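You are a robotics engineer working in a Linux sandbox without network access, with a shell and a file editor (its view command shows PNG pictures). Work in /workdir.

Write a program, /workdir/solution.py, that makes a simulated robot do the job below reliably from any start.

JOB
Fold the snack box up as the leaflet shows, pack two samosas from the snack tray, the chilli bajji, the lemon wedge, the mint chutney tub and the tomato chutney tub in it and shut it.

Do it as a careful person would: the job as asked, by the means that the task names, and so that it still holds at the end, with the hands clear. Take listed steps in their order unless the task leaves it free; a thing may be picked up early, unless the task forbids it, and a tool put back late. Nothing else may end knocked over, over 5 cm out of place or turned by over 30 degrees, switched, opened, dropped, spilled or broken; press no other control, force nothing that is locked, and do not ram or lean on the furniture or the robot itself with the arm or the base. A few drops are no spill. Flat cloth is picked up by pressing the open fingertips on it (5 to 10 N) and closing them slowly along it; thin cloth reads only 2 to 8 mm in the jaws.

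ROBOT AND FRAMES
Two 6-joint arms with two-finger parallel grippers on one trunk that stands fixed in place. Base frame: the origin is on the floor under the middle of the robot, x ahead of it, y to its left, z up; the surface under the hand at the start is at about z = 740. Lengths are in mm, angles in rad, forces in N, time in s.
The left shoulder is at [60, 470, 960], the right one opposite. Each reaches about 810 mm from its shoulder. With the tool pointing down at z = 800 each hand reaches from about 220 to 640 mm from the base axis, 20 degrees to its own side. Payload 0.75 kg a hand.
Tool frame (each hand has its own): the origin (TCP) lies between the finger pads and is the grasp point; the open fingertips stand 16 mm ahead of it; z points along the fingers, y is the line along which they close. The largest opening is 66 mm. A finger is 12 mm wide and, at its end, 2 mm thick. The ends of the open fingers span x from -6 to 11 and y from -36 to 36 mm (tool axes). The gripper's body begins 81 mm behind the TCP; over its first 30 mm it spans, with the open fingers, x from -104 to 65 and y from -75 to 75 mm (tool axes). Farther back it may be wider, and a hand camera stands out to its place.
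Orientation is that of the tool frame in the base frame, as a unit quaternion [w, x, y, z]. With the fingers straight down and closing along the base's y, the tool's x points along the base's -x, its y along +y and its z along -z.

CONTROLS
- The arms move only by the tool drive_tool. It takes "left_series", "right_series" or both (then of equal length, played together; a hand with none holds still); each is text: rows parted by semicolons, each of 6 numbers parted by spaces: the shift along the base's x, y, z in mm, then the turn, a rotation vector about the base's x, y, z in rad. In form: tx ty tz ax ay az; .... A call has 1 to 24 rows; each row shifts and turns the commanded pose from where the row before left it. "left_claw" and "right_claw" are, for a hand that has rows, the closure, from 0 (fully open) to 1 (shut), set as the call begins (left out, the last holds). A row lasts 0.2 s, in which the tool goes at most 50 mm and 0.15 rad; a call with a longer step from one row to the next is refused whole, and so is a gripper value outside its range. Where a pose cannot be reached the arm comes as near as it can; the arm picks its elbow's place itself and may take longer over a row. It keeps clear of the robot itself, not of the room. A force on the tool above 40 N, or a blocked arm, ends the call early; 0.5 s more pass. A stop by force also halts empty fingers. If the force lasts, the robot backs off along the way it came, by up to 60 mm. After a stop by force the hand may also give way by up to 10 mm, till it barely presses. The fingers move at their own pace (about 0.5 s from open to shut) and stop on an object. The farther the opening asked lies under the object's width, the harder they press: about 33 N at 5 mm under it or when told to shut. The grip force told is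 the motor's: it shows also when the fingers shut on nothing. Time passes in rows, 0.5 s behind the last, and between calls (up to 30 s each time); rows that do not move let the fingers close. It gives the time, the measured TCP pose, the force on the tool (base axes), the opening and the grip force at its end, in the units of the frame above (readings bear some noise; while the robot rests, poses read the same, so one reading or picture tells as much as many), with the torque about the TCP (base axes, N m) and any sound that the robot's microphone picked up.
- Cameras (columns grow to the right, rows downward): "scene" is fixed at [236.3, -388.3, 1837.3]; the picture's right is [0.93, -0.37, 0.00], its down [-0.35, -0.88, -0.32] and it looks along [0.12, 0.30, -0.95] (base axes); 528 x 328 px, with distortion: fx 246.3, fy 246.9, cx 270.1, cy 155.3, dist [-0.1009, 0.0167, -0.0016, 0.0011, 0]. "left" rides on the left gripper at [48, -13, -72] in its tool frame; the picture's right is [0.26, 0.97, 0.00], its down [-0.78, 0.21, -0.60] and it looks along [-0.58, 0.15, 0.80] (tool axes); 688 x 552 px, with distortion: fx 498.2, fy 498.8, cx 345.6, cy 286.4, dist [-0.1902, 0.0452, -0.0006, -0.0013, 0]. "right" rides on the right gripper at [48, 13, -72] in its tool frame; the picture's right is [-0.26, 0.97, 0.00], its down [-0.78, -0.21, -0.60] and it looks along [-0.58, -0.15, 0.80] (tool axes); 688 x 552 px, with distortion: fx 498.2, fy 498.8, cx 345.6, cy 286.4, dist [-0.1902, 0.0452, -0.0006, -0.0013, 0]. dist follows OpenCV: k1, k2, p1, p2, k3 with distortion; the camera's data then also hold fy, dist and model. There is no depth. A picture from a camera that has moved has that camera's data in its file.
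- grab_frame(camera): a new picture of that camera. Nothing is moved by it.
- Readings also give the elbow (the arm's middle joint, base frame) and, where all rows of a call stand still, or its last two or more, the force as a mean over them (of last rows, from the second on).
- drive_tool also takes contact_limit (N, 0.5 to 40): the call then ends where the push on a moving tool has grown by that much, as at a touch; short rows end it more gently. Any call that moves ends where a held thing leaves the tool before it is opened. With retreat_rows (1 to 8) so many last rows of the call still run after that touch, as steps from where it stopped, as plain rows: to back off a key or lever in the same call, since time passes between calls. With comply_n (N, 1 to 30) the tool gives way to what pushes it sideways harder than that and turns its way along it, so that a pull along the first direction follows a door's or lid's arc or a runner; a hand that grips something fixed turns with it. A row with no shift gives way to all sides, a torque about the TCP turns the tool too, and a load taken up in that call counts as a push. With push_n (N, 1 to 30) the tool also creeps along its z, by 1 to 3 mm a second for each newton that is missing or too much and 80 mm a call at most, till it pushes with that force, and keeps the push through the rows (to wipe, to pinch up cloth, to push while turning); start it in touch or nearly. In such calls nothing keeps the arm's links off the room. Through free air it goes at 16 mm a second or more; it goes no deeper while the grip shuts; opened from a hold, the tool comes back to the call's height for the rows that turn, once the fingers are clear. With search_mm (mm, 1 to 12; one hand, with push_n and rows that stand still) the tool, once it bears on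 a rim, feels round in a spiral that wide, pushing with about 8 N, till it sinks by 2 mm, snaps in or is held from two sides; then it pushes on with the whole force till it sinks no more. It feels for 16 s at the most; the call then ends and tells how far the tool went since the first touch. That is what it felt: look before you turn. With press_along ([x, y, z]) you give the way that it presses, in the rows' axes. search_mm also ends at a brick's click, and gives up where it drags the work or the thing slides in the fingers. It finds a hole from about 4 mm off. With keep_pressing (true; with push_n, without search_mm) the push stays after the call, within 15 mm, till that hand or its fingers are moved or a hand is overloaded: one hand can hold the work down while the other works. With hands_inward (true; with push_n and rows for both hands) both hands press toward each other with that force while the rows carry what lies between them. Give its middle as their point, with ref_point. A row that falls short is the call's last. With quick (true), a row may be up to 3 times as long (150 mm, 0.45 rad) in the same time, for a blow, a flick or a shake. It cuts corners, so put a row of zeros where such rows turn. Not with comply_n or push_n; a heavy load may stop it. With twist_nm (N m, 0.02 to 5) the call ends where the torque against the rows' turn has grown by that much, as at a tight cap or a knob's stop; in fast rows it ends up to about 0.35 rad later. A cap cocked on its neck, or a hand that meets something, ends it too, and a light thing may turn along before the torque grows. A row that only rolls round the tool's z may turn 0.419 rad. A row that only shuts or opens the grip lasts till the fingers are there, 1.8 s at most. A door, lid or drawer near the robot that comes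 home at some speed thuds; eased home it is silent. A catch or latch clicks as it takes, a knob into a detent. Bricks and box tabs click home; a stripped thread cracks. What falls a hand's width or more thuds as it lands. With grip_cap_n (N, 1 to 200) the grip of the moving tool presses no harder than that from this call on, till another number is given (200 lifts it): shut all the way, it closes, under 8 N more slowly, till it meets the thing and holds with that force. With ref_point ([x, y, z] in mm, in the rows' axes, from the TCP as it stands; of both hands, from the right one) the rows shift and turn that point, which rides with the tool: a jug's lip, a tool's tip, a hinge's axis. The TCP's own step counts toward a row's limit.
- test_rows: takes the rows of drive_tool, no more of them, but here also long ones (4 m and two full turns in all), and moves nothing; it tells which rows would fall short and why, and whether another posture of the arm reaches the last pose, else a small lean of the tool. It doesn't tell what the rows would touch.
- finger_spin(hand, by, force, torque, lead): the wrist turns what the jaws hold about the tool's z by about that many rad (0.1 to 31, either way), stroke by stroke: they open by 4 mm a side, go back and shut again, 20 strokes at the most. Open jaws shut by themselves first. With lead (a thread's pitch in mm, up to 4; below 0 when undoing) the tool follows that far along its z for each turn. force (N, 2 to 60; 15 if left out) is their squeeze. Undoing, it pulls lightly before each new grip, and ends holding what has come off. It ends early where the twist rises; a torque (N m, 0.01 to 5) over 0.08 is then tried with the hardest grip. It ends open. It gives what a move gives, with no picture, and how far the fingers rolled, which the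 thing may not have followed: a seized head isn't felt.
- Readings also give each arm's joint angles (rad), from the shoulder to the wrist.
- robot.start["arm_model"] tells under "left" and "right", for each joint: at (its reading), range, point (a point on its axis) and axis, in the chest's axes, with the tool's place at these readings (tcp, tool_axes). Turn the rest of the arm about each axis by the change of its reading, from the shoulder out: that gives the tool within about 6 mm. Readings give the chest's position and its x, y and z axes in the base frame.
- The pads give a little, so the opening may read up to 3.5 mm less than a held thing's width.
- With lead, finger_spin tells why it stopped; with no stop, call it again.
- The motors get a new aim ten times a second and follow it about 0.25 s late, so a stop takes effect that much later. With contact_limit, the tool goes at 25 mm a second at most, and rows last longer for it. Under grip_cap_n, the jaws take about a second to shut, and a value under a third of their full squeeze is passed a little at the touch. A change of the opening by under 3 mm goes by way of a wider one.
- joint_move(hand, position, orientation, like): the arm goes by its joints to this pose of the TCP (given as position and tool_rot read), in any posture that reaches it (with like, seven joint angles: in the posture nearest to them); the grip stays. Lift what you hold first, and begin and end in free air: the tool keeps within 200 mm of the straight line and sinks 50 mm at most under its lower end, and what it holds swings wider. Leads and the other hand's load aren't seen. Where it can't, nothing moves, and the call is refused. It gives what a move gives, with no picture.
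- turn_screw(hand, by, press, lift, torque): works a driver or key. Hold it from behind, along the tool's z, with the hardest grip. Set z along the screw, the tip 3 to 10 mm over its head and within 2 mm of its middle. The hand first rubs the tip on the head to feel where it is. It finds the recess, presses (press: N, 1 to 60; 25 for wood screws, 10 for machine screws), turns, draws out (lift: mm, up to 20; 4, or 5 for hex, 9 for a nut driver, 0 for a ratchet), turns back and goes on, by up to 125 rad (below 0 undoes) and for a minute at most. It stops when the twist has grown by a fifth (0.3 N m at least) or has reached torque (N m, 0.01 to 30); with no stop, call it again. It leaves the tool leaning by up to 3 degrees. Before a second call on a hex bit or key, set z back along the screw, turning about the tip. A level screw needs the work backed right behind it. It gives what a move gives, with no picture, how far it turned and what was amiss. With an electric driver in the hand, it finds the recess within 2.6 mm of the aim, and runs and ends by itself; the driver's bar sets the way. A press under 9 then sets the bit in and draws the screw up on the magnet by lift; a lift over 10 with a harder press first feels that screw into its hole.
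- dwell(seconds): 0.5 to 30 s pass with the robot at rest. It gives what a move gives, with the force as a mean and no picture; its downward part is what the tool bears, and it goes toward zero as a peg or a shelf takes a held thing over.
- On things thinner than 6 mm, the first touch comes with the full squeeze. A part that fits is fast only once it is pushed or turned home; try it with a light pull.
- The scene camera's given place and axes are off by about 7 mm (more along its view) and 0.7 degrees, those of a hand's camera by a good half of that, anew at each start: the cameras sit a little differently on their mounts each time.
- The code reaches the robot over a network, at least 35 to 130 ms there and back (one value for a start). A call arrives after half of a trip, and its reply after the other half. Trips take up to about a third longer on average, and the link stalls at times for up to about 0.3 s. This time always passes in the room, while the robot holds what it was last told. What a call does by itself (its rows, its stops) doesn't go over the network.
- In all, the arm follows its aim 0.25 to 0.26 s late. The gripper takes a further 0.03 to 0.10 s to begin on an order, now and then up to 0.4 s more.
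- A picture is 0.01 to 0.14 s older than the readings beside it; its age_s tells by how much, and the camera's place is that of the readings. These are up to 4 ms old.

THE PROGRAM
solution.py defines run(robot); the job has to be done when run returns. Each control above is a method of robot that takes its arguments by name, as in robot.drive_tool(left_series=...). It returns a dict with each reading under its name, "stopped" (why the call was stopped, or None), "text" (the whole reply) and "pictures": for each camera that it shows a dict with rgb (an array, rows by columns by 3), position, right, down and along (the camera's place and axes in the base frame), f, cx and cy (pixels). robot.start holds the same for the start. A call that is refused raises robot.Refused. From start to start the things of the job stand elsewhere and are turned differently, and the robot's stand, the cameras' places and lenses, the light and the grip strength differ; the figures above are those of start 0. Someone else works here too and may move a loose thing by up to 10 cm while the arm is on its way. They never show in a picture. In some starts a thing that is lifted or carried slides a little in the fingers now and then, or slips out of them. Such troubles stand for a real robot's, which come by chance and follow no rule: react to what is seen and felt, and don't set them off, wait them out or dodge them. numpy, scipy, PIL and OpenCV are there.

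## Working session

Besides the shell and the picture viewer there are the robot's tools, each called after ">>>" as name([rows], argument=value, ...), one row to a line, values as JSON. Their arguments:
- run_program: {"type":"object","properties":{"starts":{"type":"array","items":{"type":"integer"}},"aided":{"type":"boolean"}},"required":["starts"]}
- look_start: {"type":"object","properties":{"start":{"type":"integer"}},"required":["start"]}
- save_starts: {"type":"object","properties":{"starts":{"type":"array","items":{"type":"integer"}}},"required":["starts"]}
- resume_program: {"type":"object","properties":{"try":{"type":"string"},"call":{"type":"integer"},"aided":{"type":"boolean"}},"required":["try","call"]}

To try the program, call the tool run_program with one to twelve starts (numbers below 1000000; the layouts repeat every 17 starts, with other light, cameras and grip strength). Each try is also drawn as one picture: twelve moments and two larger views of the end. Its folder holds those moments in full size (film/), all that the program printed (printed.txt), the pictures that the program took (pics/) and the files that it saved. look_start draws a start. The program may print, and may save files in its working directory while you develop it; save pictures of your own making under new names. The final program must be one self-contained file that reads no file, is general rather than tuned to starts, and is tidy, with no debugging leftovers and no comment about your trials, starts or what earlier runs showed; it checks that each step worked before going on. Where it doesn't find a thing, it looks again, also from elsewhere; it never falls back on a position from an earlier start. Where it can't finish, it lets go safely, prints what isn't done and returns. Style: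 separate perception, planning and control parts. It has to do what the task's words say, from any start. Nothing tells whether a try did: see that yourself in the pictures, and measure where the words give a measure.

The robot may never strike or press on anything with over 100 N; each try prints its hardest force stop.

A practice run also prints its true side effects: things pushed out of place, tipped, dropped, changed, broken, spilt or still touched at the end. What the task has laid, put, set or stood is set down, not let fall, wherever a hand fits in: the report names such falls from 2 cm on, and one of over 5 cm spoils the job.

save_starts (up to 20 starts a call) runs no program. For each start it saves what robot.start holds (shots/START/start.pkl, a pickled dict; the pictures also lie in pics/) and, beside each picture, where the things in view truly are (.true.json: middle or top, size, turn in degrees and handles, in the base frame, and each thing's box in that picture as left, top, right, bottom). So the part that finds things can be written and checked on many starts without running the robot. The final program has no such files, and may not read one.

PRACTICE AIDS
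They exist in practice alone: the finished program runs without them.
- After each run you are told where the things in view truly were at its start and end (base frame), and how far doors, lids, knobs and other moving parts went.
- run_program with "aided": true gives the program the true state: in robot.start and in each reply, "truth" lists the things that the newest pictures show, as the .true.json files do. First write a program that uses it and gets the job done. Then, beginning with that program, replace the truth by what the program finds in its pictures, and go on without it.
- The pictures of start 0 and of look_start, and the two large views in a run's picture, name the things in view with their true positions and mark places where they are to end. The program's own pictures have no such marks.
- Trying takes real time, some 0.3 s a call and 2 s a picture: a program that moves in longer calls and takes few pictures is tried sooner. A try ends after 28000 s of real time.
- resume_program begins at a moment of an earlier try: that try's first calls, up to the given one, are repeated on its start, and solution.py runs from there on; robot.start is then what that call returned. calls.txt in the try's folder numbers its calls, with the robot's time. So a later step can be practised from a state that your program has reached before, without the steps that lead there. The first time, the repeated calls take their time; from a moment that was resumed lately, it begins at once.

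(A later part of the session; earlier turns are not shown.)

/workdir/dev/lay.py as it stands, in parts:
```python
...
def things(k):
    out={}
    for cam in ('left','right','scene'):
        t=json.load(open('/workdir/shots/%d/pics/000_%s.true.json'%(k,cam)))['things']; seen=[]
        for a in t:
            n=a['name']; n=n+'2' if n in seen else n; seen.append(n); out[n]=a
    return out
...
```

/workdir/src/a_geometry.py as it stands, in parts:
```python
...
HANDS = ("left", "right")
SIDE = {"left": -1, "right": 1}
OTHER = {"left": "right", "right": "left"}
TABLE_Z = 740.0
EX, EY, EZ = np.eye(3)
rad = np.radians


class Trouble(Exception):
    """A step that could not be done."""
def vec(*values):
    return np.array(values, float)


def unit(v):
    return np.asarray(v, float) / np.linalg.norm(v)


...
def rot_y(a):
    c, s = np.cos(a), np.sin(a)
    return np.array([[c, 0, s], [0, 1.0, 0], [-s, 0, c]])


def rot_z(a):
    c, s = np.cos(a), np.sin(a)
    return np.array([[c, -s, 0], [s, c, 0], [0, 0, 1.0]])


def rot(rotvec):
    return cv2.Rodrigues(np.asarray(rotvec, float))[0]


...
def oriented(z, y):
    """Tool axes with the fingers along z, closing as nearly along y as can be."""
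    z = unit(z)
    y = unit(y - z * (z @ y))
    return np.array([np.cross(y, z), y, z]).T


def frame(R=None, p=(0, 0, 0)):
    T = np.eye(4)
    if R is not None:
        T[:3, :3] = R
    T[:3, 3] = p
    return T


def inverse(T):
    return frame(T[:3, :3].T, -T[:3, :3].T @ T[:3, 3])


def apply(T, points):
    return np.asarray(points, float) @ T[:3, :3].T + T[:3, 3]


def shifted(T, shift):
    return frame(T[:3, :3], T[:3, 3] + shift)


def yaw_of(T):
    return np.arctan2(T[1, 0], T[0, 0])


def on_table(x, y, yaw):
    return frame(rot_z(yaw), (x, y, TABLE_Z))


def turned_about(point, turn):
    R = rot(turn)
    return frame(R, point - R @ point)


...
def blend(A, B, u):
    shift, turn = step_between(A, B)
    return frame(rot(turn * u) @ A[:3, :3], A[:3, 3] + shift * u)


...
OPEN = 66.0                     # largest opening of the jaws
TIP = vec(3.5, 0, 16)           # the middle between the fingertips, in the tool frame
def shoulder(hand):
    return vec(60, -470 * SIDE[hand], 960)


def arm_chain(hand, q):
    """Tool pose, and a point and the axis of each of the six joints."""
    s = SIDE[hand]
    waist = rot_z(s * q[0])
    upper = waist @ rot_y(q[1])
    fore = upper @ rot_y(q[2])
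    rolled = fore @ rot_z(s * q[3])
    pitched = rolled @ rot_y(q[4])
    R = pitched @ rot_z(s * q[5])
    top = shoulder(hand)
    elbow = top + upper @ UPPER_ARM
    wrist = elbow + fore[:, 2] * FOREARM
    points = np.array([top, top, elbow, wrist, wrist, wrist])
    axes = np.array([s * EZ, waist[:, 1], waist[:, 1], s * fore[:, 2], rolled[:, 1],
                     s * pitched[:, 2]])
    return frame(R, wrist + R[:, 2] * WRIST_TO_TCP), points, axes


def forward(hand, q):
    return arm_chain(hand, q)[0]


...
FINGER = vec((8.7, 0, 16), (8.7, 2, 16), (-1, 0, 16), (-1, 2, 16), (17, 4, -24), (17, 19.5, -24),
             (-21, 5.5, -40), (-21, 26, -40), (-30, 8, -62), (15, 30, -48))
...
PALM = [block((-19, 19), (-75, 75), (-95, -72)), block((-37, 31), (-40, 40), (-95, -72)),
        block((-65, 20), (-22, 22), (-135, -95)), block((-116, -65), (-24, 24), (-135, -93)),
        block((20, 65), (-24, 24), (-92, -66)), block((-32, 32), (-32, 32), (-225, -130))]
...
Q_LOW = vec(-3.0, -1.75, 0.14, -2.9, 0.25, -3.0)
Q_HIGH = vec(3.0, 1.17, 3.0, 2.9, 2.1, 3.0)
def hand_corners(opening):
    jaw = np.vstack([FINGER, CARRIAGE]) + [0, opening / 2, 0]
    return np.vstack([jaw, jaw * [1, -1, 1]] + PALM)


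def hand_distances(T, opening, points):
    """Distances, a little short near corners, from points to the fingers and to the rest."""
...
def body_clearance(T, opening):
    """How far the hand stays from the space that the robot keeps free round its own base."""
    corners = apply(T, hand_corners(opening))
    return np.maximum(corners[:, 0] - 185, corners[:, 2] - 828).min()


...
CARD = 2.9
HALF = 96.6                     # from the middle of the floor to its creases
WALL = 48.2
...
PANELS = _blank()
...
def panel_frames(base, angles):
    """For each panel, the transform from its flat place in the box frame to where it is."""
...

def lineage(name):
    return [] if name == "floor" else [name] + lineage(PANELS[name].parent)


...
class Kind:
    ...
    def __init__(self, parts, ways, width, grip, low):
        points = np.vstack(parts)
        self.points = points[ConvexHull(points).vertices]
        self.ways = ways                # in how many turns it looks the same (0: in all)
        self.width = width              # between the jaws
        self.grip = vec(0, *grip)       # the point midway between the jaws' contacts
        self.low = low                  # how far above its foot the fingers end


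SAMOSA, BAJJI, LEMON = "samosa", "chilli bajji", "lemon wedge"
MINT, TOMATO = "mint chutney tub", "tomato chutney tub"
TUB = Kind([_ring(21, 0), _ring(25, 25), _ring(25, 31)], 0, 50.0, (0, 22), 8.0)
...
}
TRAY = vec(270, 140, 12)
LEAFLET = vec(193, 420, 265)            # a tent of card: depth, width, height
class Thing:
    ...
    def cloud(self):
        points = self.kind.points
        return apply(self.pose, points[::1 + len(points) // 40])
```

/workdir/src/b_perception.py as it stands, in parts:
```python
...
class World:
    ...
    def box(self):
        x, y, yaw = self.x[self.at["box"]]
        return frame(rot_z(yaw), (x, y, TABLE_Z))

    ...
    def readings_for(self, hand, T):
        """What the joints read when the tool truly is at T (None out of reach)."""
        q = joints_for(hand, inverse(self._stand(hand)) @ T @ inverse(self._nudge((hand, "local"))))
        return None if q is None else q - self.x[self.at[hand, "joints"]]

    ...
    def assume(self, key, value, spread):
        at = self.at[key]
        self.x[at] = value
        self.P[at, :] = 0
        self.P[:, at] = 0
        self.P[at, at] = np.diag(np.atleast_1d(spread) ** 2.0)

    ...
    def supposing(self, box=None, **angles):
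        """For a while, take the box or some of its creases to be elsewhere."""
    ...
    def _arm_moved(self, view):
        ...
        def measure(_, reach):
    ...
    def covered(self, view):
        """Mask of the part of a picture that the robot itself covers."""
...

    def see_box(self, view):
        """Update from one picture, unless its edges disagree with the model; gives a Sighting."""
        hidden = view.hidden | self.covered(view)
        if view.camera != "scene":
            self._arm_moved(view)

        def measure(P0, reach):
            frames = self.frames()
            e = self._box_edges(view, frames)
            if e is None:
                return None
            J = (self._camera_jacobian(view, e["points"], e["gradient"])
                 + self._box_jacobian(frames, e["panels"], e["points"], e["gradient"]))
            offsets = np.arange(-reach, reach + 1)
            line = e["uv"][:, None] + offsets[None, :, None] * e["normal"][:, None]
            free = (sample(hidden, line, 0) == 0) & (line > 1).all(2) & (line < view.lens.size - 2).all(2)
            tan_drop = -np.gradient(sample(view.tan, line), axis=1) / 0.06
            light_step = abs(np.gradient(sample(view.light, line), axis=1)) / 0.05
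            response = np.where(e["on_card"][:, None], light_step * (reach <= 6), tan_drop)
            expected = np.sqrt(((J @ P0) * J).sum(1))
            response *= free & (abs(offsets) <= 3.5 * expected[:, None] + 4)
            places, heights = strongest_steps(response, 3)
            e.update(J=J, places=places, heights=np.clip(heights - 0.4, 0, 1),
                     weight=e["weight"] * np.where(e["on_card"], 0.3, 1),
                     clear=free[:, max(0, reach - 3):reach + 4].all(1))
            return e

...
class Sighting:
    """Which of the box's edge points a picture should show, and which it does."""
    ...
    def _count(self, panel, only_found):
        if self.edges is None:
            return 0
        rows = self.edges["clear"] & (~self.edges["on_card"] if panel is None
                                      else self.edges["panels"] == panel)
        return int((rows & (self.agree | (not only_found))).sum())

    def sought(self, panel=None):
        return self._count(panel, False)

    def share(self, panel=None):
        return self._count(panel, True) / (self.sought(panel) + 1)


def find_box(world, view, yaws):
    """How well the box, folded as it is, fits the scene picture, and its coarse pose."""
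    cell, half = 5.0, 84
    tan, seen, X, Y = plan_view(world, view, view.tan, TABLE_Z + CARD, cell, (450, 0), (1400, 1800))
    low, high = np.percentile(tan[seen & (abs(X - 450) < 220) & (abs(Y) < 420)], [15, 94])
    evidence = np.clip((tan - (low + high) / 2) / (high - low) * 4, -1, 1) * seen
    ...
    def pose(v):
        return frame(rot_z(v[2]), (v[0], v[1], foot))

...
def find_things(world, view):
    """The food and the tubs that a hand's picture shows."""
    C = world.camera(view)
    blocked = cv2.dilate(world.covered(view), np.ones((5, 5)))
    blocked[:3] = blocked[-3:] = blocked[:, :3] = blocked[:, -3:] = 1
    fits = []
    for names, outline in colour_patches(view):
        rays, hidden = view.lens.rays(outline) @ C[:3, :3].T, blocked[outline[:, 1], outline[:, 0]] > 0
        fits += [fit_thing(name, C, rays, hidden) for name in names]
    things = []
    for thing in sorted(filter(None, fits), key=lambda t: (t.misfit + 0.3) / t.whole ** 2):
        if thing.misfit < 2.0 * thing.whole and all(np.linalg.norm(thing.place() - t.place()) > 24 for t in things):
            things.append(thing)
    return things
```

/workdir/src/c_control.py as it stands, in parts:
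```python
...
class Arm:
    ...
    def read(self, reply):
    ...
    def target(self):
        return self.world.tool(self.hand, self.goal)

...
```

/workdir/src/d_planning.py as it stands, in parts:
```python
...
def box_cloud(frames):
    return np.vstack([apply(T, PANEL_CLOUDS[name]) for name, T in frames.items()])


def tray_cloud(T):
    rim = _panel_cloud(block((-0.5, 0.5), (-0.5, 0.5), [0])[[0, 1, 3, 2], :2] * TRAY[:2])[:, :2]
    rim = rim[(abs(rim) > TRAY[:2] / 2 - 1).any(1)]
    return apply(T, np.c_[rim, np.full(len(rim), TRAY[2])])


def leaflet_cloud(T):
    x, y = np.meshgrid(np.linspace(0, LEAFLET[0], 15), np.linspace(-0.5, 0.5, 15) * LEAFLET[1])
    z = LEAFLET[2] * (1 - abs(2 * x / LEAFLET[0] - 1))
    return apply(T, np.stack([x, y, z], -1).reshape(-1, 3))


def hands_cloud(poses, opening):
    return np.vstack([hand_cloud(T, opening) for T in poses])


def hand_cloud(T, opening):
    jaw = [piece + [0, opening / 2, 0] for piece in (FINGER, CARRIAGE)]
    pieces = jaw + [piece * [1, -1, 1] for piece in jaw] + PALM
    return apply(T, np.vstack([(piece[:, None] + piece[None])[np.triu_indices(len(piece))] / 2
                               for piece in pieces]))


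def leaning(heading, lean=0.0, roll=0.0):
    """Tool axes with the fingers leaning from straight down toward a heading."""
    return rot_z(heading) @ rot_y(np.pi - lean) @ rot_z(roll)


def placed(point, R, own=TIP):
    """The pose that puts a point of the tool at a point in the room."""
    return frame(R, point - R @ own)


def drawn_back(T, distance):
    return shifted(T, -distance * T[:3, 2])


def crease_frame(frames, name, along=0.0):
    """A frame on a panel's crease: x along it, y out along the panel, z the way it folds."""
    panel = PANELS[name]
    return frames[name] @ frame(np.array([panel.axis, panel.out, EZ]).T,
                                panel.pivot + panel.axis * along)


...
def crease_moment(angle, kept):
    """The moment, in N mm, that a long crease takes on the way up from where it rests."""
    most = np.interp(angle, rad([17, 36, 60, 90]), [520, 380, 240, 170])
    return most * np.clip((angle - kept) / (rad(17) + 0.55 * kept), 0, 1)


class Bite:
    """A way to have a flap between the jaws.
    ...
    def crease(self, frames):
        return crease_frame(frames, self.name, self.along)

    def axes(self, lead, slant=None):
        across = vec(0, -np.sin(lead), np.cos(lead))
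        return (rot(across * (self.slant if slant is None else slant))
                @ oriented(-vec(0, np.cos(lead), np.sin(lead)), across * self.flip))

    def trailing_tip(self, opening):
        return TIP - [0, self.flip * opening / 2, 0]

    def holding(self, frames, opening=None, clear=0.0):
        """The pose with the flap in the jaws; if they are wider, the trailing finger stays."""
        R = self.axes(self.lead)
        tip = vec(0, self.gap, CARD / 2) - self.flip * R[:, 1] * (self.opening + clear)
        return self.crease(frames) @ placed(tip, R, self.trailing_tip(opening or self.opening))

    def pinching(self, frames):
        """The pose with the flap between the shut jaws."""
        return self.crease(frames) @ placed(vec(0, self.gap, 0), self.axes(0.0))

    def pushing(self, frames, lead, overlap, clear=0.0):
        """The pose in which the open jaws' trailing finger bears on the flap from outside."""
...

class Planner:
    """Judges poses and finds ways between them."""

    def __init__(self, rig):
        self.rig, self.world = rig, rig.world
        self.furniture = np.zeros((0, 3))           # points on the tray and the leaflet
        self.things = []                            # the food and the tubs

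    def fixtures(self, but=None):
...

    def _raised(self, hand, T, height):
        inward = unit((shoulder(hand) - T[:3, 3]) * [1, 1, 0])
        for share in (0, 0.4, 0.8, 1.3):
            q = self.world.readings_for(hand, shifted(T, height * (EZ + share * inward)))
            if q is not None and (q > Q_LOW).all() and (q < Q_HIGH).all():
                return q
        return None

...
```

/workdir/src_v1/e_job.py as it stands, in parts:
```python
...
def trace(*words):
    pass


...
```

```bash
cd /workdir; python3 - <<'EOF'
import re
p='src/a_geometry.py'; s=open(p).read()
s=s.replace('''EX, EY, EZ = np.eye(3)
rad = np.radians
''','''EX, EY, EZ = np.eye(3)
NOTHING = np.zeros((0, 3))
rad = np.radians
''')
s=s.replace('''def arm_chain(hand, q):''','''def bearing_of(hand, point):
    """The direction in which a point lies from a shoulder."""
    return np.arctan2(*(point - shoulder(hand))[1::-1])


def arm_chain(hand, q):''')
s=s.replace('''def lineage(name):''','''def side_wall(sign):
    return "side+" if sign > 0 else "side-"


def lineage(name):''')
s=s.replace('''        self.points = points[ConvexHull(points).vertices]
''','''        hull = ConvexHull(points)
        self.points = points[hull.vertices]
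        shares = vec(*[(a, b, 8 - a - b) for a in range(9) for b in range(9 - a)]) / 8
        skin = (shares @ points[hull.simplices]).reshape(-1, 3)
        self.skin = skin[np.unique(skin // 8, axis=0, return_index=True)[1]]
''')
s=s.replace('''        points = self.kind.points
        return apply(self.pose, points[::1 + len(points) // 40])''','''        return apply(self.pose, self.kind.skin)

    def distance(self, other):
        return np.linalg.norm((self.place() - other.place())[:2])''')
s=s.replace('''TRAY = vec(270''','''NUMBER = {SAMOSA: 2, BAJJI: 1, LEMON: 1, MINT: 1, TOMATO: 1}
TRAY = vec(270''')
open(p,'w').write(s)

p='src/b_perception.py'; s=open(p).read()
old=s[s.index('    def see_box(self, view):'):s.index('        def measure(P0, reach):\n            frames = self.frames()')]
new='''    def see_box(self, view, states=({},), spread=rad(5)):
        """Update from a picture; of several states of the creases, take on the one it bears out."""
        if view.camera != "scene":
            self._arm_moved(view)
        x0, P0, tried = self.x, self.P, []
        for state in states:
            self.x, self.P = x0.copy(), P0.copy()
            for name, angle in state.items():
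                self.assume(name, angle, spread)
            tried.append((self._fit_box(view), self.x, self.P))
        sighting, self.x, self.P = max(tried, key=lambda one: one[0].support())
        return sighting

    def _fit_box(self, view):
        """Fit the box's edges, unless they disagree with the model; gives a Sighting."""
        hidden = view.hidden | self.covered(view)

'''
s=s.replace(old,new)
s=s.replace('''        return self._count(panel, True) / (self.sought(panel) + 1)
''','''        return self._count(panel, True) / (self.sought(panel) + 1)

    def support(self):
        return 3 * self._count(None, True) - 2 * self.sought()

    def fails(self):
        return self.sought() >= 20 and self.share() < 0.55
''')
s=s.replace("all(np.linalg.norm(thing.place() - t.place()) > 24 for t in things)","all(thing.distance(t) > 24 for t in things)")
open(p,'w').write(s)

p='src/d_planning.py'; s=open(p).read()
s=s[:s.index('class Planner:')]+'''def closest(cloud, points):
    return cKDTree(cloud).query(points)[0].min(initial=np.inf)


def best(choices, room, enough, what):
    """Of (cost, choice) pairs, the choice that has most room, up to enough, for its cost."""
    top, chosen = 0.0, None
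    for cost, choice in sorted(choices, key=lambda pair: pair[0]):
        if enough / (1 + cost) <= top:
            break
        score = min(room(choice), enough) / (1 + cost)
        if score > top:
            top, chosen = score, choice
            note = score * (1 + cost), cost  # trace
    if chosen is None:
        raise Trouble("found no way to " + what)
    trace("best", what, "room %.0f cost %.2f" % note)
    return chosen


class Planner:
    """Judges poses and finds ways between them."""

    def __init__(self, rig):
        self.rig, self.world = rig, rig.world
        self.leaflet = self.tray = None
        self.things = []                            # the food and the tubs

    def fixtures(self, but=()):
        """Points on all that stands on the table besides the box."""
        clouds = [thing.cloud() for thing in self.things if thing not in but]
        clouds += [] if self.leaflet is None else [leaflet_cloud(self.leaflet)]
        clouds += [] if self.tray is None else [tray_cloud(self.tray)]
        return np.vstack([NOTHING] + clouds)

    def standing_card(self):
        card = box_cloud(self.world.frames())
        return card[card[:, 2] > TABLE_Z + 10]

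    def other_arm(self, hand):
        arm = self.rig.arms[OTHER[hand]]
        _, joints, _ = arm_chain(arm.hand, arm.goal)
        forearm = np.linspace(joints[2], joints[3], 8)[:, None] + 35 * np.vstack([np.eye(3), -np.eye(3)])
        return np.vstack([hand_cloud(arm.target(), arm.opening), forearm.reshape(-1, 3)])

    def everything(self, hand, but=()):
        return np.vstack([box_cloud(self.world.frames()), self.fixtures(but), self.other_arm(hand)])

    def box_way(self, *values):
        """A vector given in the box's axes."""
        return self.world.box()[:3, :3] @ values

    def room(self, hand, poses, opening, avoid=NOTHING, touch=NOTHING):
        """The least room, in mm, along these poses: to the joints' limits and to things.

        The whole hand has to keep off the points in avoid, all but the fingers off those in touch.
        """
        least, before = 60.0, None
        for T in poses:
            q = self.world.readings_for(hand, T)
            if q is None or (before is not None and abs(q - before).max() > 1.6):
                return -100.0
            before = q
            least = min(least, 120 * np.minimum(q - Q_LOW, Q_HIGH - q).min(),
                        2 * body_clearance(forward(hand, q), opening),
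                        apply(T, np.vstack(PALM))[:, 2].min() - TABLE_Z)
            if least > -20:
                least = min(least, np.min(hand_distances(T, opening, avoid), initial=least),
                            2 * hand_distances(T, opening, touch)[1].min(initial=least))
        return least

    # ---- ways through free air -------------------------------------------------------

'''+s[s.index('    def _raised(self'):]+'''
    # ---- looking and holding ---------------------------------------------------------

    def view(self, hand, point, bearing, height):
        """A pose, fingers about down, from which the camera sees a point toward a bearing."""
        mount, points = self.world.mount(hand), self.everything(hand)

        def choices():
            for turn, lean, higher in product(rad([0, 15, -15, 30, -30, 50, -50]),
                                              rad([0, 15, -15, 30]), (0, 60)):
                R = leaning(bearing + turn + SIDE[hand] * 0.26, lean)
                sight = R @ mount[:3, :3] @ unit([0, -0.15, 1])
                eye = point + sight * (height + higher) / sight[2]
                yield abs(turn) + abs(lean) + higher / 100, placed(eye, R, mount[:3, 3])

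        return best(choices(), lambda T: self.room(hand, [T], OPEN, points) - 10, 15, "look at the work")

    def press(self, hand, spots, avoid=NOTHING, move=np.eye(4)):
        """A pose with the shut fingers on one of some spots of the card, which may then move."""
        avoid = np.vstack([avoid, self.fixtures(), self.standing_card(), self.other_arm(hand)])

        def choices():
            for rank, spot in enumerate(spots):
                point = apply(self.world.box(), np.r_[spot, CARD + 1])
                for turn, lean, roll in product(rad([0, 35, -35]), rad([15, 28, 40]),
                                                rad([0, 60, -60, 120, -120])):
                    yield (0.13 * rank + 0.45 * lean + 0.045 * abs(roll),
                           placed(point, leaning(bearing_of(hand, point) + turn, lean, roll)))

        return best(choices(), lambda T: self.room(hand, [T, move @ T], 0, avoid) - 4, 20,
                    "hold the box down")

    def wall_pinch(self, hand, places, depth, avoid=NOTHING, move=np.eye(4)):
        """A pose that pinches the near wall from above, at one of some places along the box."""
        frames, sign = self.world.frames(), self.near()
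        card = box_cloud(frames)
        avoid = np.vstack([avoid, self.fixtures(), self.other_arm(hand)])
        choices = ((0.12 * rank + 0.4 * slant ** 2,
                    Bite(side_wall(sign), x * sign, 0.0, slant, flip, depth).pinching(frames))
                   for (rank, x), slant, flip in
                   product(enumerate(places), rad([0, 20, -20, 30, -30, 40, -40]), (1, -1)))
        return best(choices, lambda T: self.room(hand, [drawn_back(T, 45), T, move @ T], 20, avoid, card),
                    18, "take hold of the box")

    def near(self):
        """The sign of the box's side that faces the robot."""
        return 1 if self.world.box()[1, 0] > 0 else -1
'''
s=s.replace('''def hands_cloud(poses, opening):
    return np.vstack([hand_cloud(T, opening) for T in poses])


''','').replace('''def leaning(heading''','''def hands_cloud(poses, opening):
    return np.vstack([hand_cloud(T, opening) for T in poses])


def leaning(heading''')
open(p,'w').write(s)
EOF
cat > src/e_folding.py <<'EOF'


# Lifting a chain of three panels by its free edge with one finger.  Each row has the angles of
# the three creases and the hand's lean (degrees), the finger's overlap with the edge, and its
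# forces along and across the card.
ROLL = [(7, 0, 0, 35, 12, 0, 0), (17, 8, 7, 22, 10, 1, 4.5), (36, 8, 7, 14, 10, 1, 3.5),
        (60, 7, 6, 8, 11, 1, 3), (75, 7, 6, 6, 11, 0, 3), (90, 7, 6, 4, 10, 0, 3),
        (93, 20, 12, 0, 10, 0, 8), (93, 42, 11, 0, 10, 0, 6.5), (84, 50, 11, 0, 10, 3, 6),
        (85, 70, 11, 0, 10, 3, 6), (87, 90, 11, 0, 10, 2, 7), (87, 92, 22, 0, 10, 2, 10)]
UNROLL = [(87, 88, 20, 0, 10, 0, 3), (80, 65, 20, 0, 10, 0, 2), (60, 55, 20, 0, 10, 0, 0)]
RAISE = [(3, 0, 0, 35, 12, 0, 0), (17, 14, 3, 22, 12, 0.5, 2), (36, 12, 3, 16, 12, 0.5, 1.5),
         (60, 10, 2, 16, 14, 0, 1), (90, 9, 2, 25, 16, 0, 1), (93, 13, 3, 25, 16, 0, 2)]
LOWER = [(80, 5, 1, 0, 12, 0, 0), (62, 0, 0, 0, 12, 0, 0), (45, 0, 0, 0, 12, 0, 0)]

# Scooping up the blank's near edge: its tilt, how far under and below the edge the fingertip is,
# the hand's lean and slant, and the forces inward and upward.
SCOOP = [(0, -7, -2.5, 19, 0, 0, 0), (0, 3.5, -1, 22, 0, 2, -1), (8, 6, 6, 29, 0, 2, 1),
         (20, 15, 8, 42, 5, 2, 2), (30, 25, 5, 45, 15, 2, 2), (36, 28, 3, 45, 15, 2, 2)]
# Setting it down with the near wall in the jaws: its tilt, the wall's slope, how far the blank
# has come toward the robot, and the force downward.
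FORK = [(25, 25, 0, -0.8), (15, 35, 0, 1), (7, 50, 10, 2), (2, 62, 25, 3), (0, 70, 40, 3)]
PRISE_ANGLE = rad(35)

# Turning the inner wall down with the jaws astride the front: the inner fingertip's place (x, z),
# the opening, the hand's tilt, and the forces along x and z.
TURN_DOWN = [(135, 78, 52, 0, 0, 0), (84, 76, 52, 0, -1, -1), (57, 62, 52, 0, 0, -3),
             (54, 50, 52, 0, 2, -6), (55, 38, 52, 0, 2, -12), (61, 27, 46, 0, 3, -9),
             (67, 20, 36, 6, 3, -5), (74, 15, 28, 10, 3, -1), (82, 14, 20, 12, 2, 3),
             (86.5, 14, 15, 12, 0, 3)]

# Swinging the lid over with a finger's back: the angles of the back wall and the lid, how far up
# the lid the finger is, the hand's lean, and the forces across and along the lid.
SWING = [(38, 0, 168, 65, 0, 0), (60, 3, 168, 58, 0.6, 0), (88, 8, 164, 50, 1, 0.5),
         (91, 20, 158, 45, 3, 1.5), (91, 40, 145, 35, 2.5, 2)]
SWING_ON = [(91, 55, 100, 22, 2.5, 1.5), (90, 62, 62, 16, 3.5, 2), (89, 65, 44, 16, 4, 2),
            (89, 66, 44, 40, 4, 0)]
# Bending the flap in behind the front wall: the angles of the lid and the flap, and the force.
TUCK = [(66, 52, 0), (70, 70, 2), (72, 88, 3.5), (75, 104, 5), (79, 104, 5), (82, 102, 5)]
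NEST = 58.0                     # the opening at which one finger is on the lid, the other behind it


def sweep(start, end, step):
    return np.linspace(start, end, int(abs(end - start) / rad(step)) + 2)


def with_midpoints(rows):
    rows = np.array(rows, float)
    return np.insert(rows, range(1, len(rows)), (rows[1:] + rows[:-1]) / 2, 0)


class FoldPlanner(Planner):
    """The strokes that fold the box, as poses and the forces to exert at them."""

    # ---- the first wall, from a blank that lies flat ----------------------------------

    def fork(self):
        s = self.near()
        return Bite(side_wall(s), -45 * s, rad(20), rad(15) * s, -s)

    def tilted(self, tilt, bend=0.0, shift=0.0):
        """The blank's frames when it is lifted about its far crease."""
        s = self.near()
        hinge = turned_about(PANELS[side_wall(-s)].pivot, EX * s * tilt)
        return panel_frames(self.world.box() @ frame(p=(0, s * shift, 0)) @ hinge, {side_wall(s): bend})

    def prising(self, angle, beyond=0.0):
        """The pose in which a fingertip bears on the near edge of the tilted blank."""
        s, reach = self.near(), 2 * HALF + WALL + beyond
        R = rot(EX * s * 0.8 * angle) @ oriented(vec(0.2, -0.12 * s, -1), EY)
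        tip = vec(0, s * (reach * np.cos(angle) - HALF), 1 + reach * np.sin(angle))
        return self.world.box() @ placed(tip, R, self.fork().trailing_tip(OPEN))

    def prise_stroke(self, start, end):
        angles = sweep(start, end, 5)
        return ([self.prising(a) for a in angles],
                [self.box_way(*rot(EX * self.near() * a) @ [0, -9 * self.near(), 1]) for a in angles])

    def scoop_stroke(self):
        bite, poses, forces = self.fork(), [], []
        for tilt, under, below, lean, slant, inward, upward in SCOOP:
            tip = apply(bite.crease(self.tilted(rad(tilt))), [0, bite.width - under, -CARD / 2 - below])
            R = bite.crease(self.tilted(0.0))[:3, :3] @ bite.axes(rad(90 - lean), rad(slant) * self.near())
            poses.append(placed(tip, R, bite.trailing_tip(OPEN)))
            forces.append(self.box_way(0, -inward * self.near(), upward))
        return poses, forces

    def fork_stroke(self, opening=None):
        return ([self.fork().holding(self.tilted(rad(tilt), rad(slope - tilt), shift), opening)
                 for tilt, slope, shift, _ in FORK], [-row[3] * EZ for row in FORK])

    def after_fork(self):
        return self.world.box() @ frame(p=(0, self.near() * FORK[-1][2], 0))

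    # ---- pushing a wall over ---------------------------------------------------------

    def push_stroke(self, bite, start, end, kept, clear=0.0):
        """Push a wall on with the trailing finger, the fingers about down."""
        poses, forces = [], []
        for angle in sweep(start, end, 8):
            frames = self.world.frames(**{bite.name: angle})
            lean, overlap, grab = (np.interp(angle, rad([20, 50, 85]), values) for values in
                                   (rad([12, 10, 4]), (7.5, 9, 13), (4, 3, 0)))
            poses.append(bite.pushing(frames, np.pi / 2 - angle - lean, overlap, clear))
            forces.append(bite.crease(frames)[:3, :3]
                          @ [0, -grab, crease_moment(angle, kept) / (bite.width - 5)])
        return poses, forces

    def choose_push(self, name, deepest):
        """The hand and the bite that push a wall over from where it rests."""
        angle, card, fixtures = self.world.angle(name), box_cloud(self.world.frames()), self.fixtures()

        def room(choice):
            hand, bite = choice
            poses = self.push_stroke(bite, angle, deepest, angle)[0]
            return self.room(hand, [shifted(poses[0], 35 * EZ)] + poses[::4], OPEN, fixtures, card)

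        return best(((slant ** 2, (hand, Bite(name, along, 0.0, slant, flip))) for hand, along, slant, flip
                     in product(HANDS, (45, -45), rad([0, 18, -18, 32, -32]), (1, -1))),
                    room, 20, "push a side up")

    # ---- twisting small flaps --------------------------------------------------------

    def twist_stroke(self, bite, start, end):
        return [bite.pinching(self.world.frames(**{bite.name: a})) for a in sweep(start, end, 15)]

    def _pinches(self, name):
        """Ways to pinch an ear, a wing or the lid's flap, with their costs."""
        panel = PANELS[name]
        for flip in (1, -1):
            if "ear" in name:
                upward = np.sign(crease_frame(self.world.frames(), name)[2, 0])
                for slant in rad([90, 78, 102]):
                    yield 3 * np.cos(slant) ** 2, Bite(name, 6 * upward, 0.0, -slant * upward, flip, 33)
            elif "wing" in name:
                for slant in rad([55, 65, 75]):
                    yield slant - rad(55), Bite(name, (-296 - panel.pivot[0]) * panel.axis[0], 0.0,
                                                slant * panel.axis[0], flip, 27)
            else:
                for along, slant in product((0, 40, -40), rad([0, 20, -20, 40, -40, 55, -55])):
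                    yield abs(along) / 200 + abs(slant) / 2, Bite(name, along, 0.0, slant, flip, 17)

    def choose_twist(self, hand, name, deepest):
        avoid = np.vstack([self.fixtures(), self.other_arm(hand)])

        def room(bite):
            poses = self.twist_stroke(bite, self.world.angle(name), deepest)
            return self.room(hand, [drawn_back(poses[0], 35)] + poses, 0, avoid)

        return best(self._pinches(name), room, 25, "turn the " + name.strip("+-"))

    # ---- the front and the back ------------------------------------------------------

    def edge_stroke(self, bite, rows):
        poses, forces = [], []
        for *angles, lean, overlap, grab, force in with_midpoints(rows):
            frames = self.world.frames(**dict(zip(lineage(bite.name)[::-1], rad(angles))))
            poses.append(bite.pushing(frames, rad(90 - sum(angles) - lean), overlap))
            forces.append(bite.crease(frames)[:3, :3] @ [0, -grab, force])
        return poses, forces

    def before_edge(self, bite, rows, outward, upward):
        """The stroke's first pose, but short of the edge."""
        return shifted(self.edge_stroke(bite, rows[:2])[0][0],
                       self.box_way(*PANELS[bite.name].out) * outward + upward * EZ)

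    def edge_room(self, hand, bite, rows, avoid):
        way = [self.before_edge(bite, rows, 16, 2)] + self.edge_stroke(bite, rows)[0][::2]
        return min(self.room(hand, way[:2], OPEN, avoid), self.room(hand, way, OPEN))

    def edge_bites(self, name):
        """Ways to get a finger under the blank's front or back end, with their costs."""
        alongs = (0,) if name == "inner" else (20, -20, 50, -50)
        return [(slant ** 2 + abs(along) / 200, Bite(name, along, 0.0, slant, flip))
                for along, slant, flip in product(alongs, rad([0, 15, -15]), (1, -1))]

    def choose_edge(self, hand, name, rows):
        fixtures = self.fixtures()
        return best(self.edge_bites(name), lambda bite: self.edge_room(hand, bite, rows, fixtures), 20,
                    "get under the blank's end")

    def either_way_round(self, hand, poses_for, what):
        """Of the hand's two ways round, 1 and -1, the one with more room for some poses."""
        other = self.other_arm(hand)
        return best([(0, 1), (0, -1)], lambda flip: self.room(hand, poses_for(flip), 30, other), 40, what)

    def astride(self, flip, x, z, opening, tilt=0.0):
        """The pose with the jaws astride the front wall and the inner fingertip at (x, z)."""
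        R = rot_y(-rad(tilt)) @ oriented(-EZ, flip * EX)
        return self.world.box() @ placed(vec(x, 0, z), R, TIP - [0, flip * opening / 2, 0])

    def on_front_wall(self, flip, z):
        return self.world.box() @ placed(vec(89, 0, z), oriented(-EZ, flip * EY))

    # ---- the lid ---------------------------------------------------------------------

    def lid_frames(self, back, lid, flap=52):
        return self.world.frames(back=rad(back), lid=rad(lid), flap=rad(flap))

    def behind_lid(self, flip, back, lid, up, lean, clear=0.0, opening=OPEN):
        point = apply(self.lid_frames(back, lid)["lid"], [-HALF - WALL - up, 0, -1 - clear])
        R = self.world.box()[:3, :3] @ rot_y(-rad(lean)) @ oriented(-EZ, flip * EX)
        return placed(point, R, TIP + [0, flip * (opening / 2 + 1), 0])

    def swing_stroke(self, flip, rows):
        return ([self.behind_lid(flip, *row[:4]) for row in rows],
                [self.lid_frames(*row[:2])["lid"][:3, :3] @ [row[5], 0, row[4]] for row in rows])

    def lid_cloud(self, back, lid):
        frames = self.lid_frames(back, lid, np.degrees(self.world.angle("flap")))
        return box_cloud({name: T for name, T in frames.items() if "lid" in lineage(name)})

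    def before_flap(self, flip, lid, flap, clear=0.0):
        point = apply(self.lid_frames(90, lid, flap)["flap"], PANELS["flap"].pivot * EX - [26, 0, 2 + clear])
        return placed(point, self.world.box()[:3, :3] @ rot_y(rad(45)) @ oriented(-EZ, flip * EX))

    def on_lid(self, flip, x, z):
        return self.world.box() @ placed(vec(x, 0, z), rot_y(rad(30)) @ oriented(-EZ, flip * EX))

    # ---- where to work ---------------------------------------------------------------

    def tubs(self):
        return [thing for thing in self.things if thing.kind is TUB]

    def swept(self, *places):
        """Points on the table that the box covers on its way through some places."""
        stops = [self.world.box(), *places]
        card = box_cloud(panel_frames(np.eye(4), self.world.angles()))[::2] * [1, 1, 0]
        return np.vstack([apply(blend(a, b, u), card) for a, b in zip(stops, stops[1:])
                          for u in (0.35, 0.7, 1)])

    def _place_choices(self, xs, ys, ideal):
        here = self.world.box()
        places = [on_table(x, y, rad(90 + turn)) for x, y, turn in product(xs, ys, (0, 6, -6))]
        if xs[0] - 6 < here[0, 3] < xs[-1] + 6 and ys[0] - 6 < here[1, 3] < ys[-1] + 6:
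            places += [here] * bool(abs(yaw_of(here) - np.pi / 2) < rad(8))
        for place in places:
            yield (np.linalg.norm(place[:2, 3] - ideal) / 150 + abs(yaw_of(place) - np.pi / 2)
                   + 0.25 * (place is not here)), place

    def _flat_gap(self, place, points):
        """How near the box at a place comes to some points, as seen from above."""
        card = box_cloud(panel_frames(np.eye(4), self.world.angles()))
        return closest(card[:, :2], apply(inverse(place), points)[:, :2])

    def blank_place(self):
        """A place for the flat blank with room all round, from which the hands reach their work."""
        fixed = self.fixtures(self.tubs())
        tubs = np.vstack([NOTHING] + [tub.cloud() for tub in self.tubs()])

        def room(place):
            with self.world.supposing(place):
                later = self.after_fork()
                least = min(self._flat_gap(place, fixed) - 4, self._flat_gap(later, fixed) - 4)
                for poses in (self.prise_stroke(0, PRISE_ANGLE)[0][::7], self.scoop_stroke()[0][1::2],
                              self.fork_stroke()[0][::2]):
                    least = min(least, self.room("right", poses, 40)) if least > 0 else least
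            with self.world.supposing(later):
                return least if least <= 0 else min(least, max(
                    self.edge_room("left", bite, ROLL[:2], fixed) for _, bite in self.edge_bites("inner")))

        def hindered(place):
            return min(self._flat_gap(place, tubs), self._flat_gap(shifted(place, -40 * EX), tubs)) < 10

        choices = self._place_choices((430, 440, 450), range(-90, 71, 10), (438, 20))
        return best(((cost + hindered(place), place) for cost, place in choices), room, 10,
                    "lay the blank where there is room")

    def back_place(self):
        """A place for the box from which its back can be raised, and the space that this takes."""
        fixed = self.fixtures(self.tubs())
        tubs = np.vstack([NOTHING] + [tub.cloud() for tub in self.tubs()])
        bites = [bite for _, bite in self.edge_bites("flap") if bite.slant == 0]

        def hindered(place):
            with self.world.supposing(place):
                return self._flat_gap(place, tubs) < 10 or all(
                    np.min(hand_distances(self.before_edge(bite, RAISE, 16, 2), OPEN, tubs), initial=99) < 10
                    for bite in bites)

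        def room(place):
            with self.world.supposing(place):
                return min(self._flat_gap(place, fixed) - 10,
                           max(self.edge_room("right", bite, RAISE, fixed) for bite in bites))

        choices = self._place_choices((380, 395, 410), range(-20, 81, 10), (392, 30))
        return best(((cost + hindered(place), place) for cost, place in choices), room, 12,
                    "stand the box where there is room")
EOF
cat > src/f_packing.py <<'EOF'


# Where each thing goes on the box's floor: x, y, and the direction in which the jaws close.
SLOTS_IN_BOX = [(SAMOSA, -50, -37, 90), (SAMOSA, -50, 37, 90), (BAJJI, -3, -28, 0), (LEMON, -3, 54, 0),
                (MINT, 46, -37, 90), (TOMATO, 46, 37, 90)]
FLOOR_LOW, FLOOR_HIGH = vec(-88, -87), vec(78, 87)      # what the ears, wings and flap leave free


class Grasp:
    """A hand's pose on a thing, and the frame on the thing's foot whose y the jaws close along."""

    def __init__(self, thing, turn, lean, tilt, flip):
        kind = thing.kind
        self.thing, self.opening = thing, min(OPEN, kind.width + 16)
        self.foot = thing.pose @ frame(rot_z(turn)) @ frame(p=kind.grip * [1, 1, 0])
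        T = self.foot @ placed(kind.grip * EZ, rot(EX * tilt) @ rot_y(lean) @ oriented(-EZ, flip * EY))
        above = apply(T, hand_corners(self.opening)[:len(FINGER)] * [1, -1, 1])[:, 2].min()
        above = min(above, apply(T, hand_corners(self.opening)[:len(FINGER)])[:, 2].min())
        self.pose = drawn_back(T, (above - self.foot[2, 3] - kind.low) / T[2, 2])

    def eyeing(self):
        """A pose on the way down from which the camera sees the thing between the fingers."""
        return self.pose @ frame(p=(40, 0, -110))

    def move_to(self, foot):
        return foot @ inverse(self.foot)


class PackPlanner(FoldPlanner):
    """How to pick things up, carry them and set them down."""

    def on_free_table(self, point):
        behind, aside, _ = apply(inverse(self.leaflet), point)
        return 190 < point[0] < 900 and abs(point[1]) < 750 and (behind < 0 or abs(aside) > LEAFLET[1] / 2)

    def floor_margin(self, cloud):
        flat = apply(inverse(self.world.box()), cloud)[:, :2]
        return np.minimum(flat - FLOOR_LOW, FLOOR_HIGH - flat).min()

    def in_box(self, thing):
        return self.floor_margin(thing.cloud()) > -6

    def slots(self, x, y, closing):
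        """Places on the box's floor, with costs that grow away from the one meant."""
        steps = (0, 5, -5, 12, -12, 25, -25, 50, -50, 90, -90)
        for dx, dy, turn, half in product(steps, steps, (0, 20, -20, 45, -45, 90), (0, 180)):
            if abs(x + dx) < 70 and abs(y + dy) < 70:
                yield (np.hypot(dx, dy) / 20 + abs(turn) / 25,
                       self.world.box() @ frame(rot_z(rad(closing + turn + half)), (x + dx, y + dy, CARD)))

    def places_aside(self, thing, needed):
        """Places on the table near a thing, well off some points that are needed."""
        taken = cKDTree(np.vstack([needed, self.fixtures([thing])])[:, :2])
        for dx, dy in product(range(-240, 241, 30), repeat=2):
            x, y = thing.place()[:2] + [dx, dy]
            if 320 < x < 560 and abs(y) < 580 and taken.query([x, y])[0] > 65:
                yield from ((np.hypot(dx, dy) / 100, on_table(x, y, turn)) for turn in rad(range(0, 360, 60)))

    def _grasps(self, thing):
        ways = thing.kind.ways
        turns = np.arange(ways) * 2 * np.pi / ways if ways == 3 else [0.0] if ways else rad(range(0, 180, 30))
        for turn, lean, tilt, flip in product(turns, rad([0, 12, -12, 22, -22, 32, -32, 40, -40]),
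                                              rad([0, 8, -8, 20, -20]), (1, -1)):
            yield lean ** 2 * 2 + abs(tilt) * 6, Grasp(thing, turn, lean, tilt, flip)

    def _set_down_room(self, hand, grasp, foot, avoid):
        move = grasp.move_to(foot)
        T, cloud = move @ grasp.pose, apply(move, grasp.thing.cloud())
        least = self.floor_margin(cloud) + 4 if foot[2, 3] > TABLE_Z + 1 else 60
        if least > 0:
            least = min(least, self.room(hand, [shifted(T, 65 * EZ), T, drawn_back(T, 60)],
                                         grasp.thing.kind.width + 10, avoid))
        return least if least <= 0 else min(least, closest(cloud, avoid) + 1)

    def choose_grasp(self, hand, thing, places):
        """A grasp with room for the fingers, and the place (of some) to set the thing down with it."""
        avoid, own = np.vstack([self.fixtures([thing]), self.standing_card()]), thing.cloud()
        places = sorted(places, key=lambda pair: pair[0])

        def room(grasp):
            least = self.room(hand, [grasp.eyeing(), drawn_back(grasp.pose, 30), grasp.pose,
                                     shifted(grasp.pose, 70 * EZ)], grasp.opening, avoid, own) + 2
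            return least if least <= 0 else min(least, 3 + max(0, *(
                self._set_down_room(hand, grasp, foot, avoid) for _, foot in places[:6])))

        grasp = best(self._grasps(thing), room, 9, "take hold of the " + thing.name)
        return grasp, best(places, lambda foot: self._set_down_room(hand, grasp, foot, avoid), 6,
                           "set the %s down" % thing.name)

    def carry_path(self, hand, grasp, foot):
        """Poses that take a held thing to a place, level and no higher than need be."""
        move = grasp.move_to(foot)
        start, end = grasp.pose[:3, 3], (move @ grasp.pose)[:3, 3]
        avoid = self.everything(hand, [grasp.thing])
        tree, held = cKDTree(avoid), apply(inverse(grasp.pose), grasp.thing.cloud())
        across = np.cross(EZ, unit((end - start) * [1, 1, 0]))

        def path(height, aside, turn):
            return [frame(rot_z(turn * u) @ grasp.pose[:3, :3], start + (end - start) * u + height * EZ
                          + across * aside * np.sin(np.pi * u)) for u in np.linspace(0, 1, 21)]

        def room(poses):
            if min(T[0, 3] for T in poses) < min(280, start[0], end[0]) - 1:
                return 0
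            least = min(tree.query(apply(T, held))[0].min() for T in poses) - 8
            return least if least <= 0 else min(least, self.room(hand, poses, grasp.thing.kind.width, avoid))

        turns = yaw_of(move) - vec(0, 2 * np.pi * np.sign(yaw_of(move)))
        return best(((height / 70 + abs(aside) / 150 + abs(turn) / 3, path(height, aside, turn))
                     for height, aside, turn in product((45, 75, 110, 160, 220), (0, 80, -80, 150, -150), turns)),
                    room, 12, "carry the " + grasp.thing.name)
EOF
git mv 2>/dev/null; mv src/e_job.py src_v1/e_job_old.py
```

```text
(no output)
```

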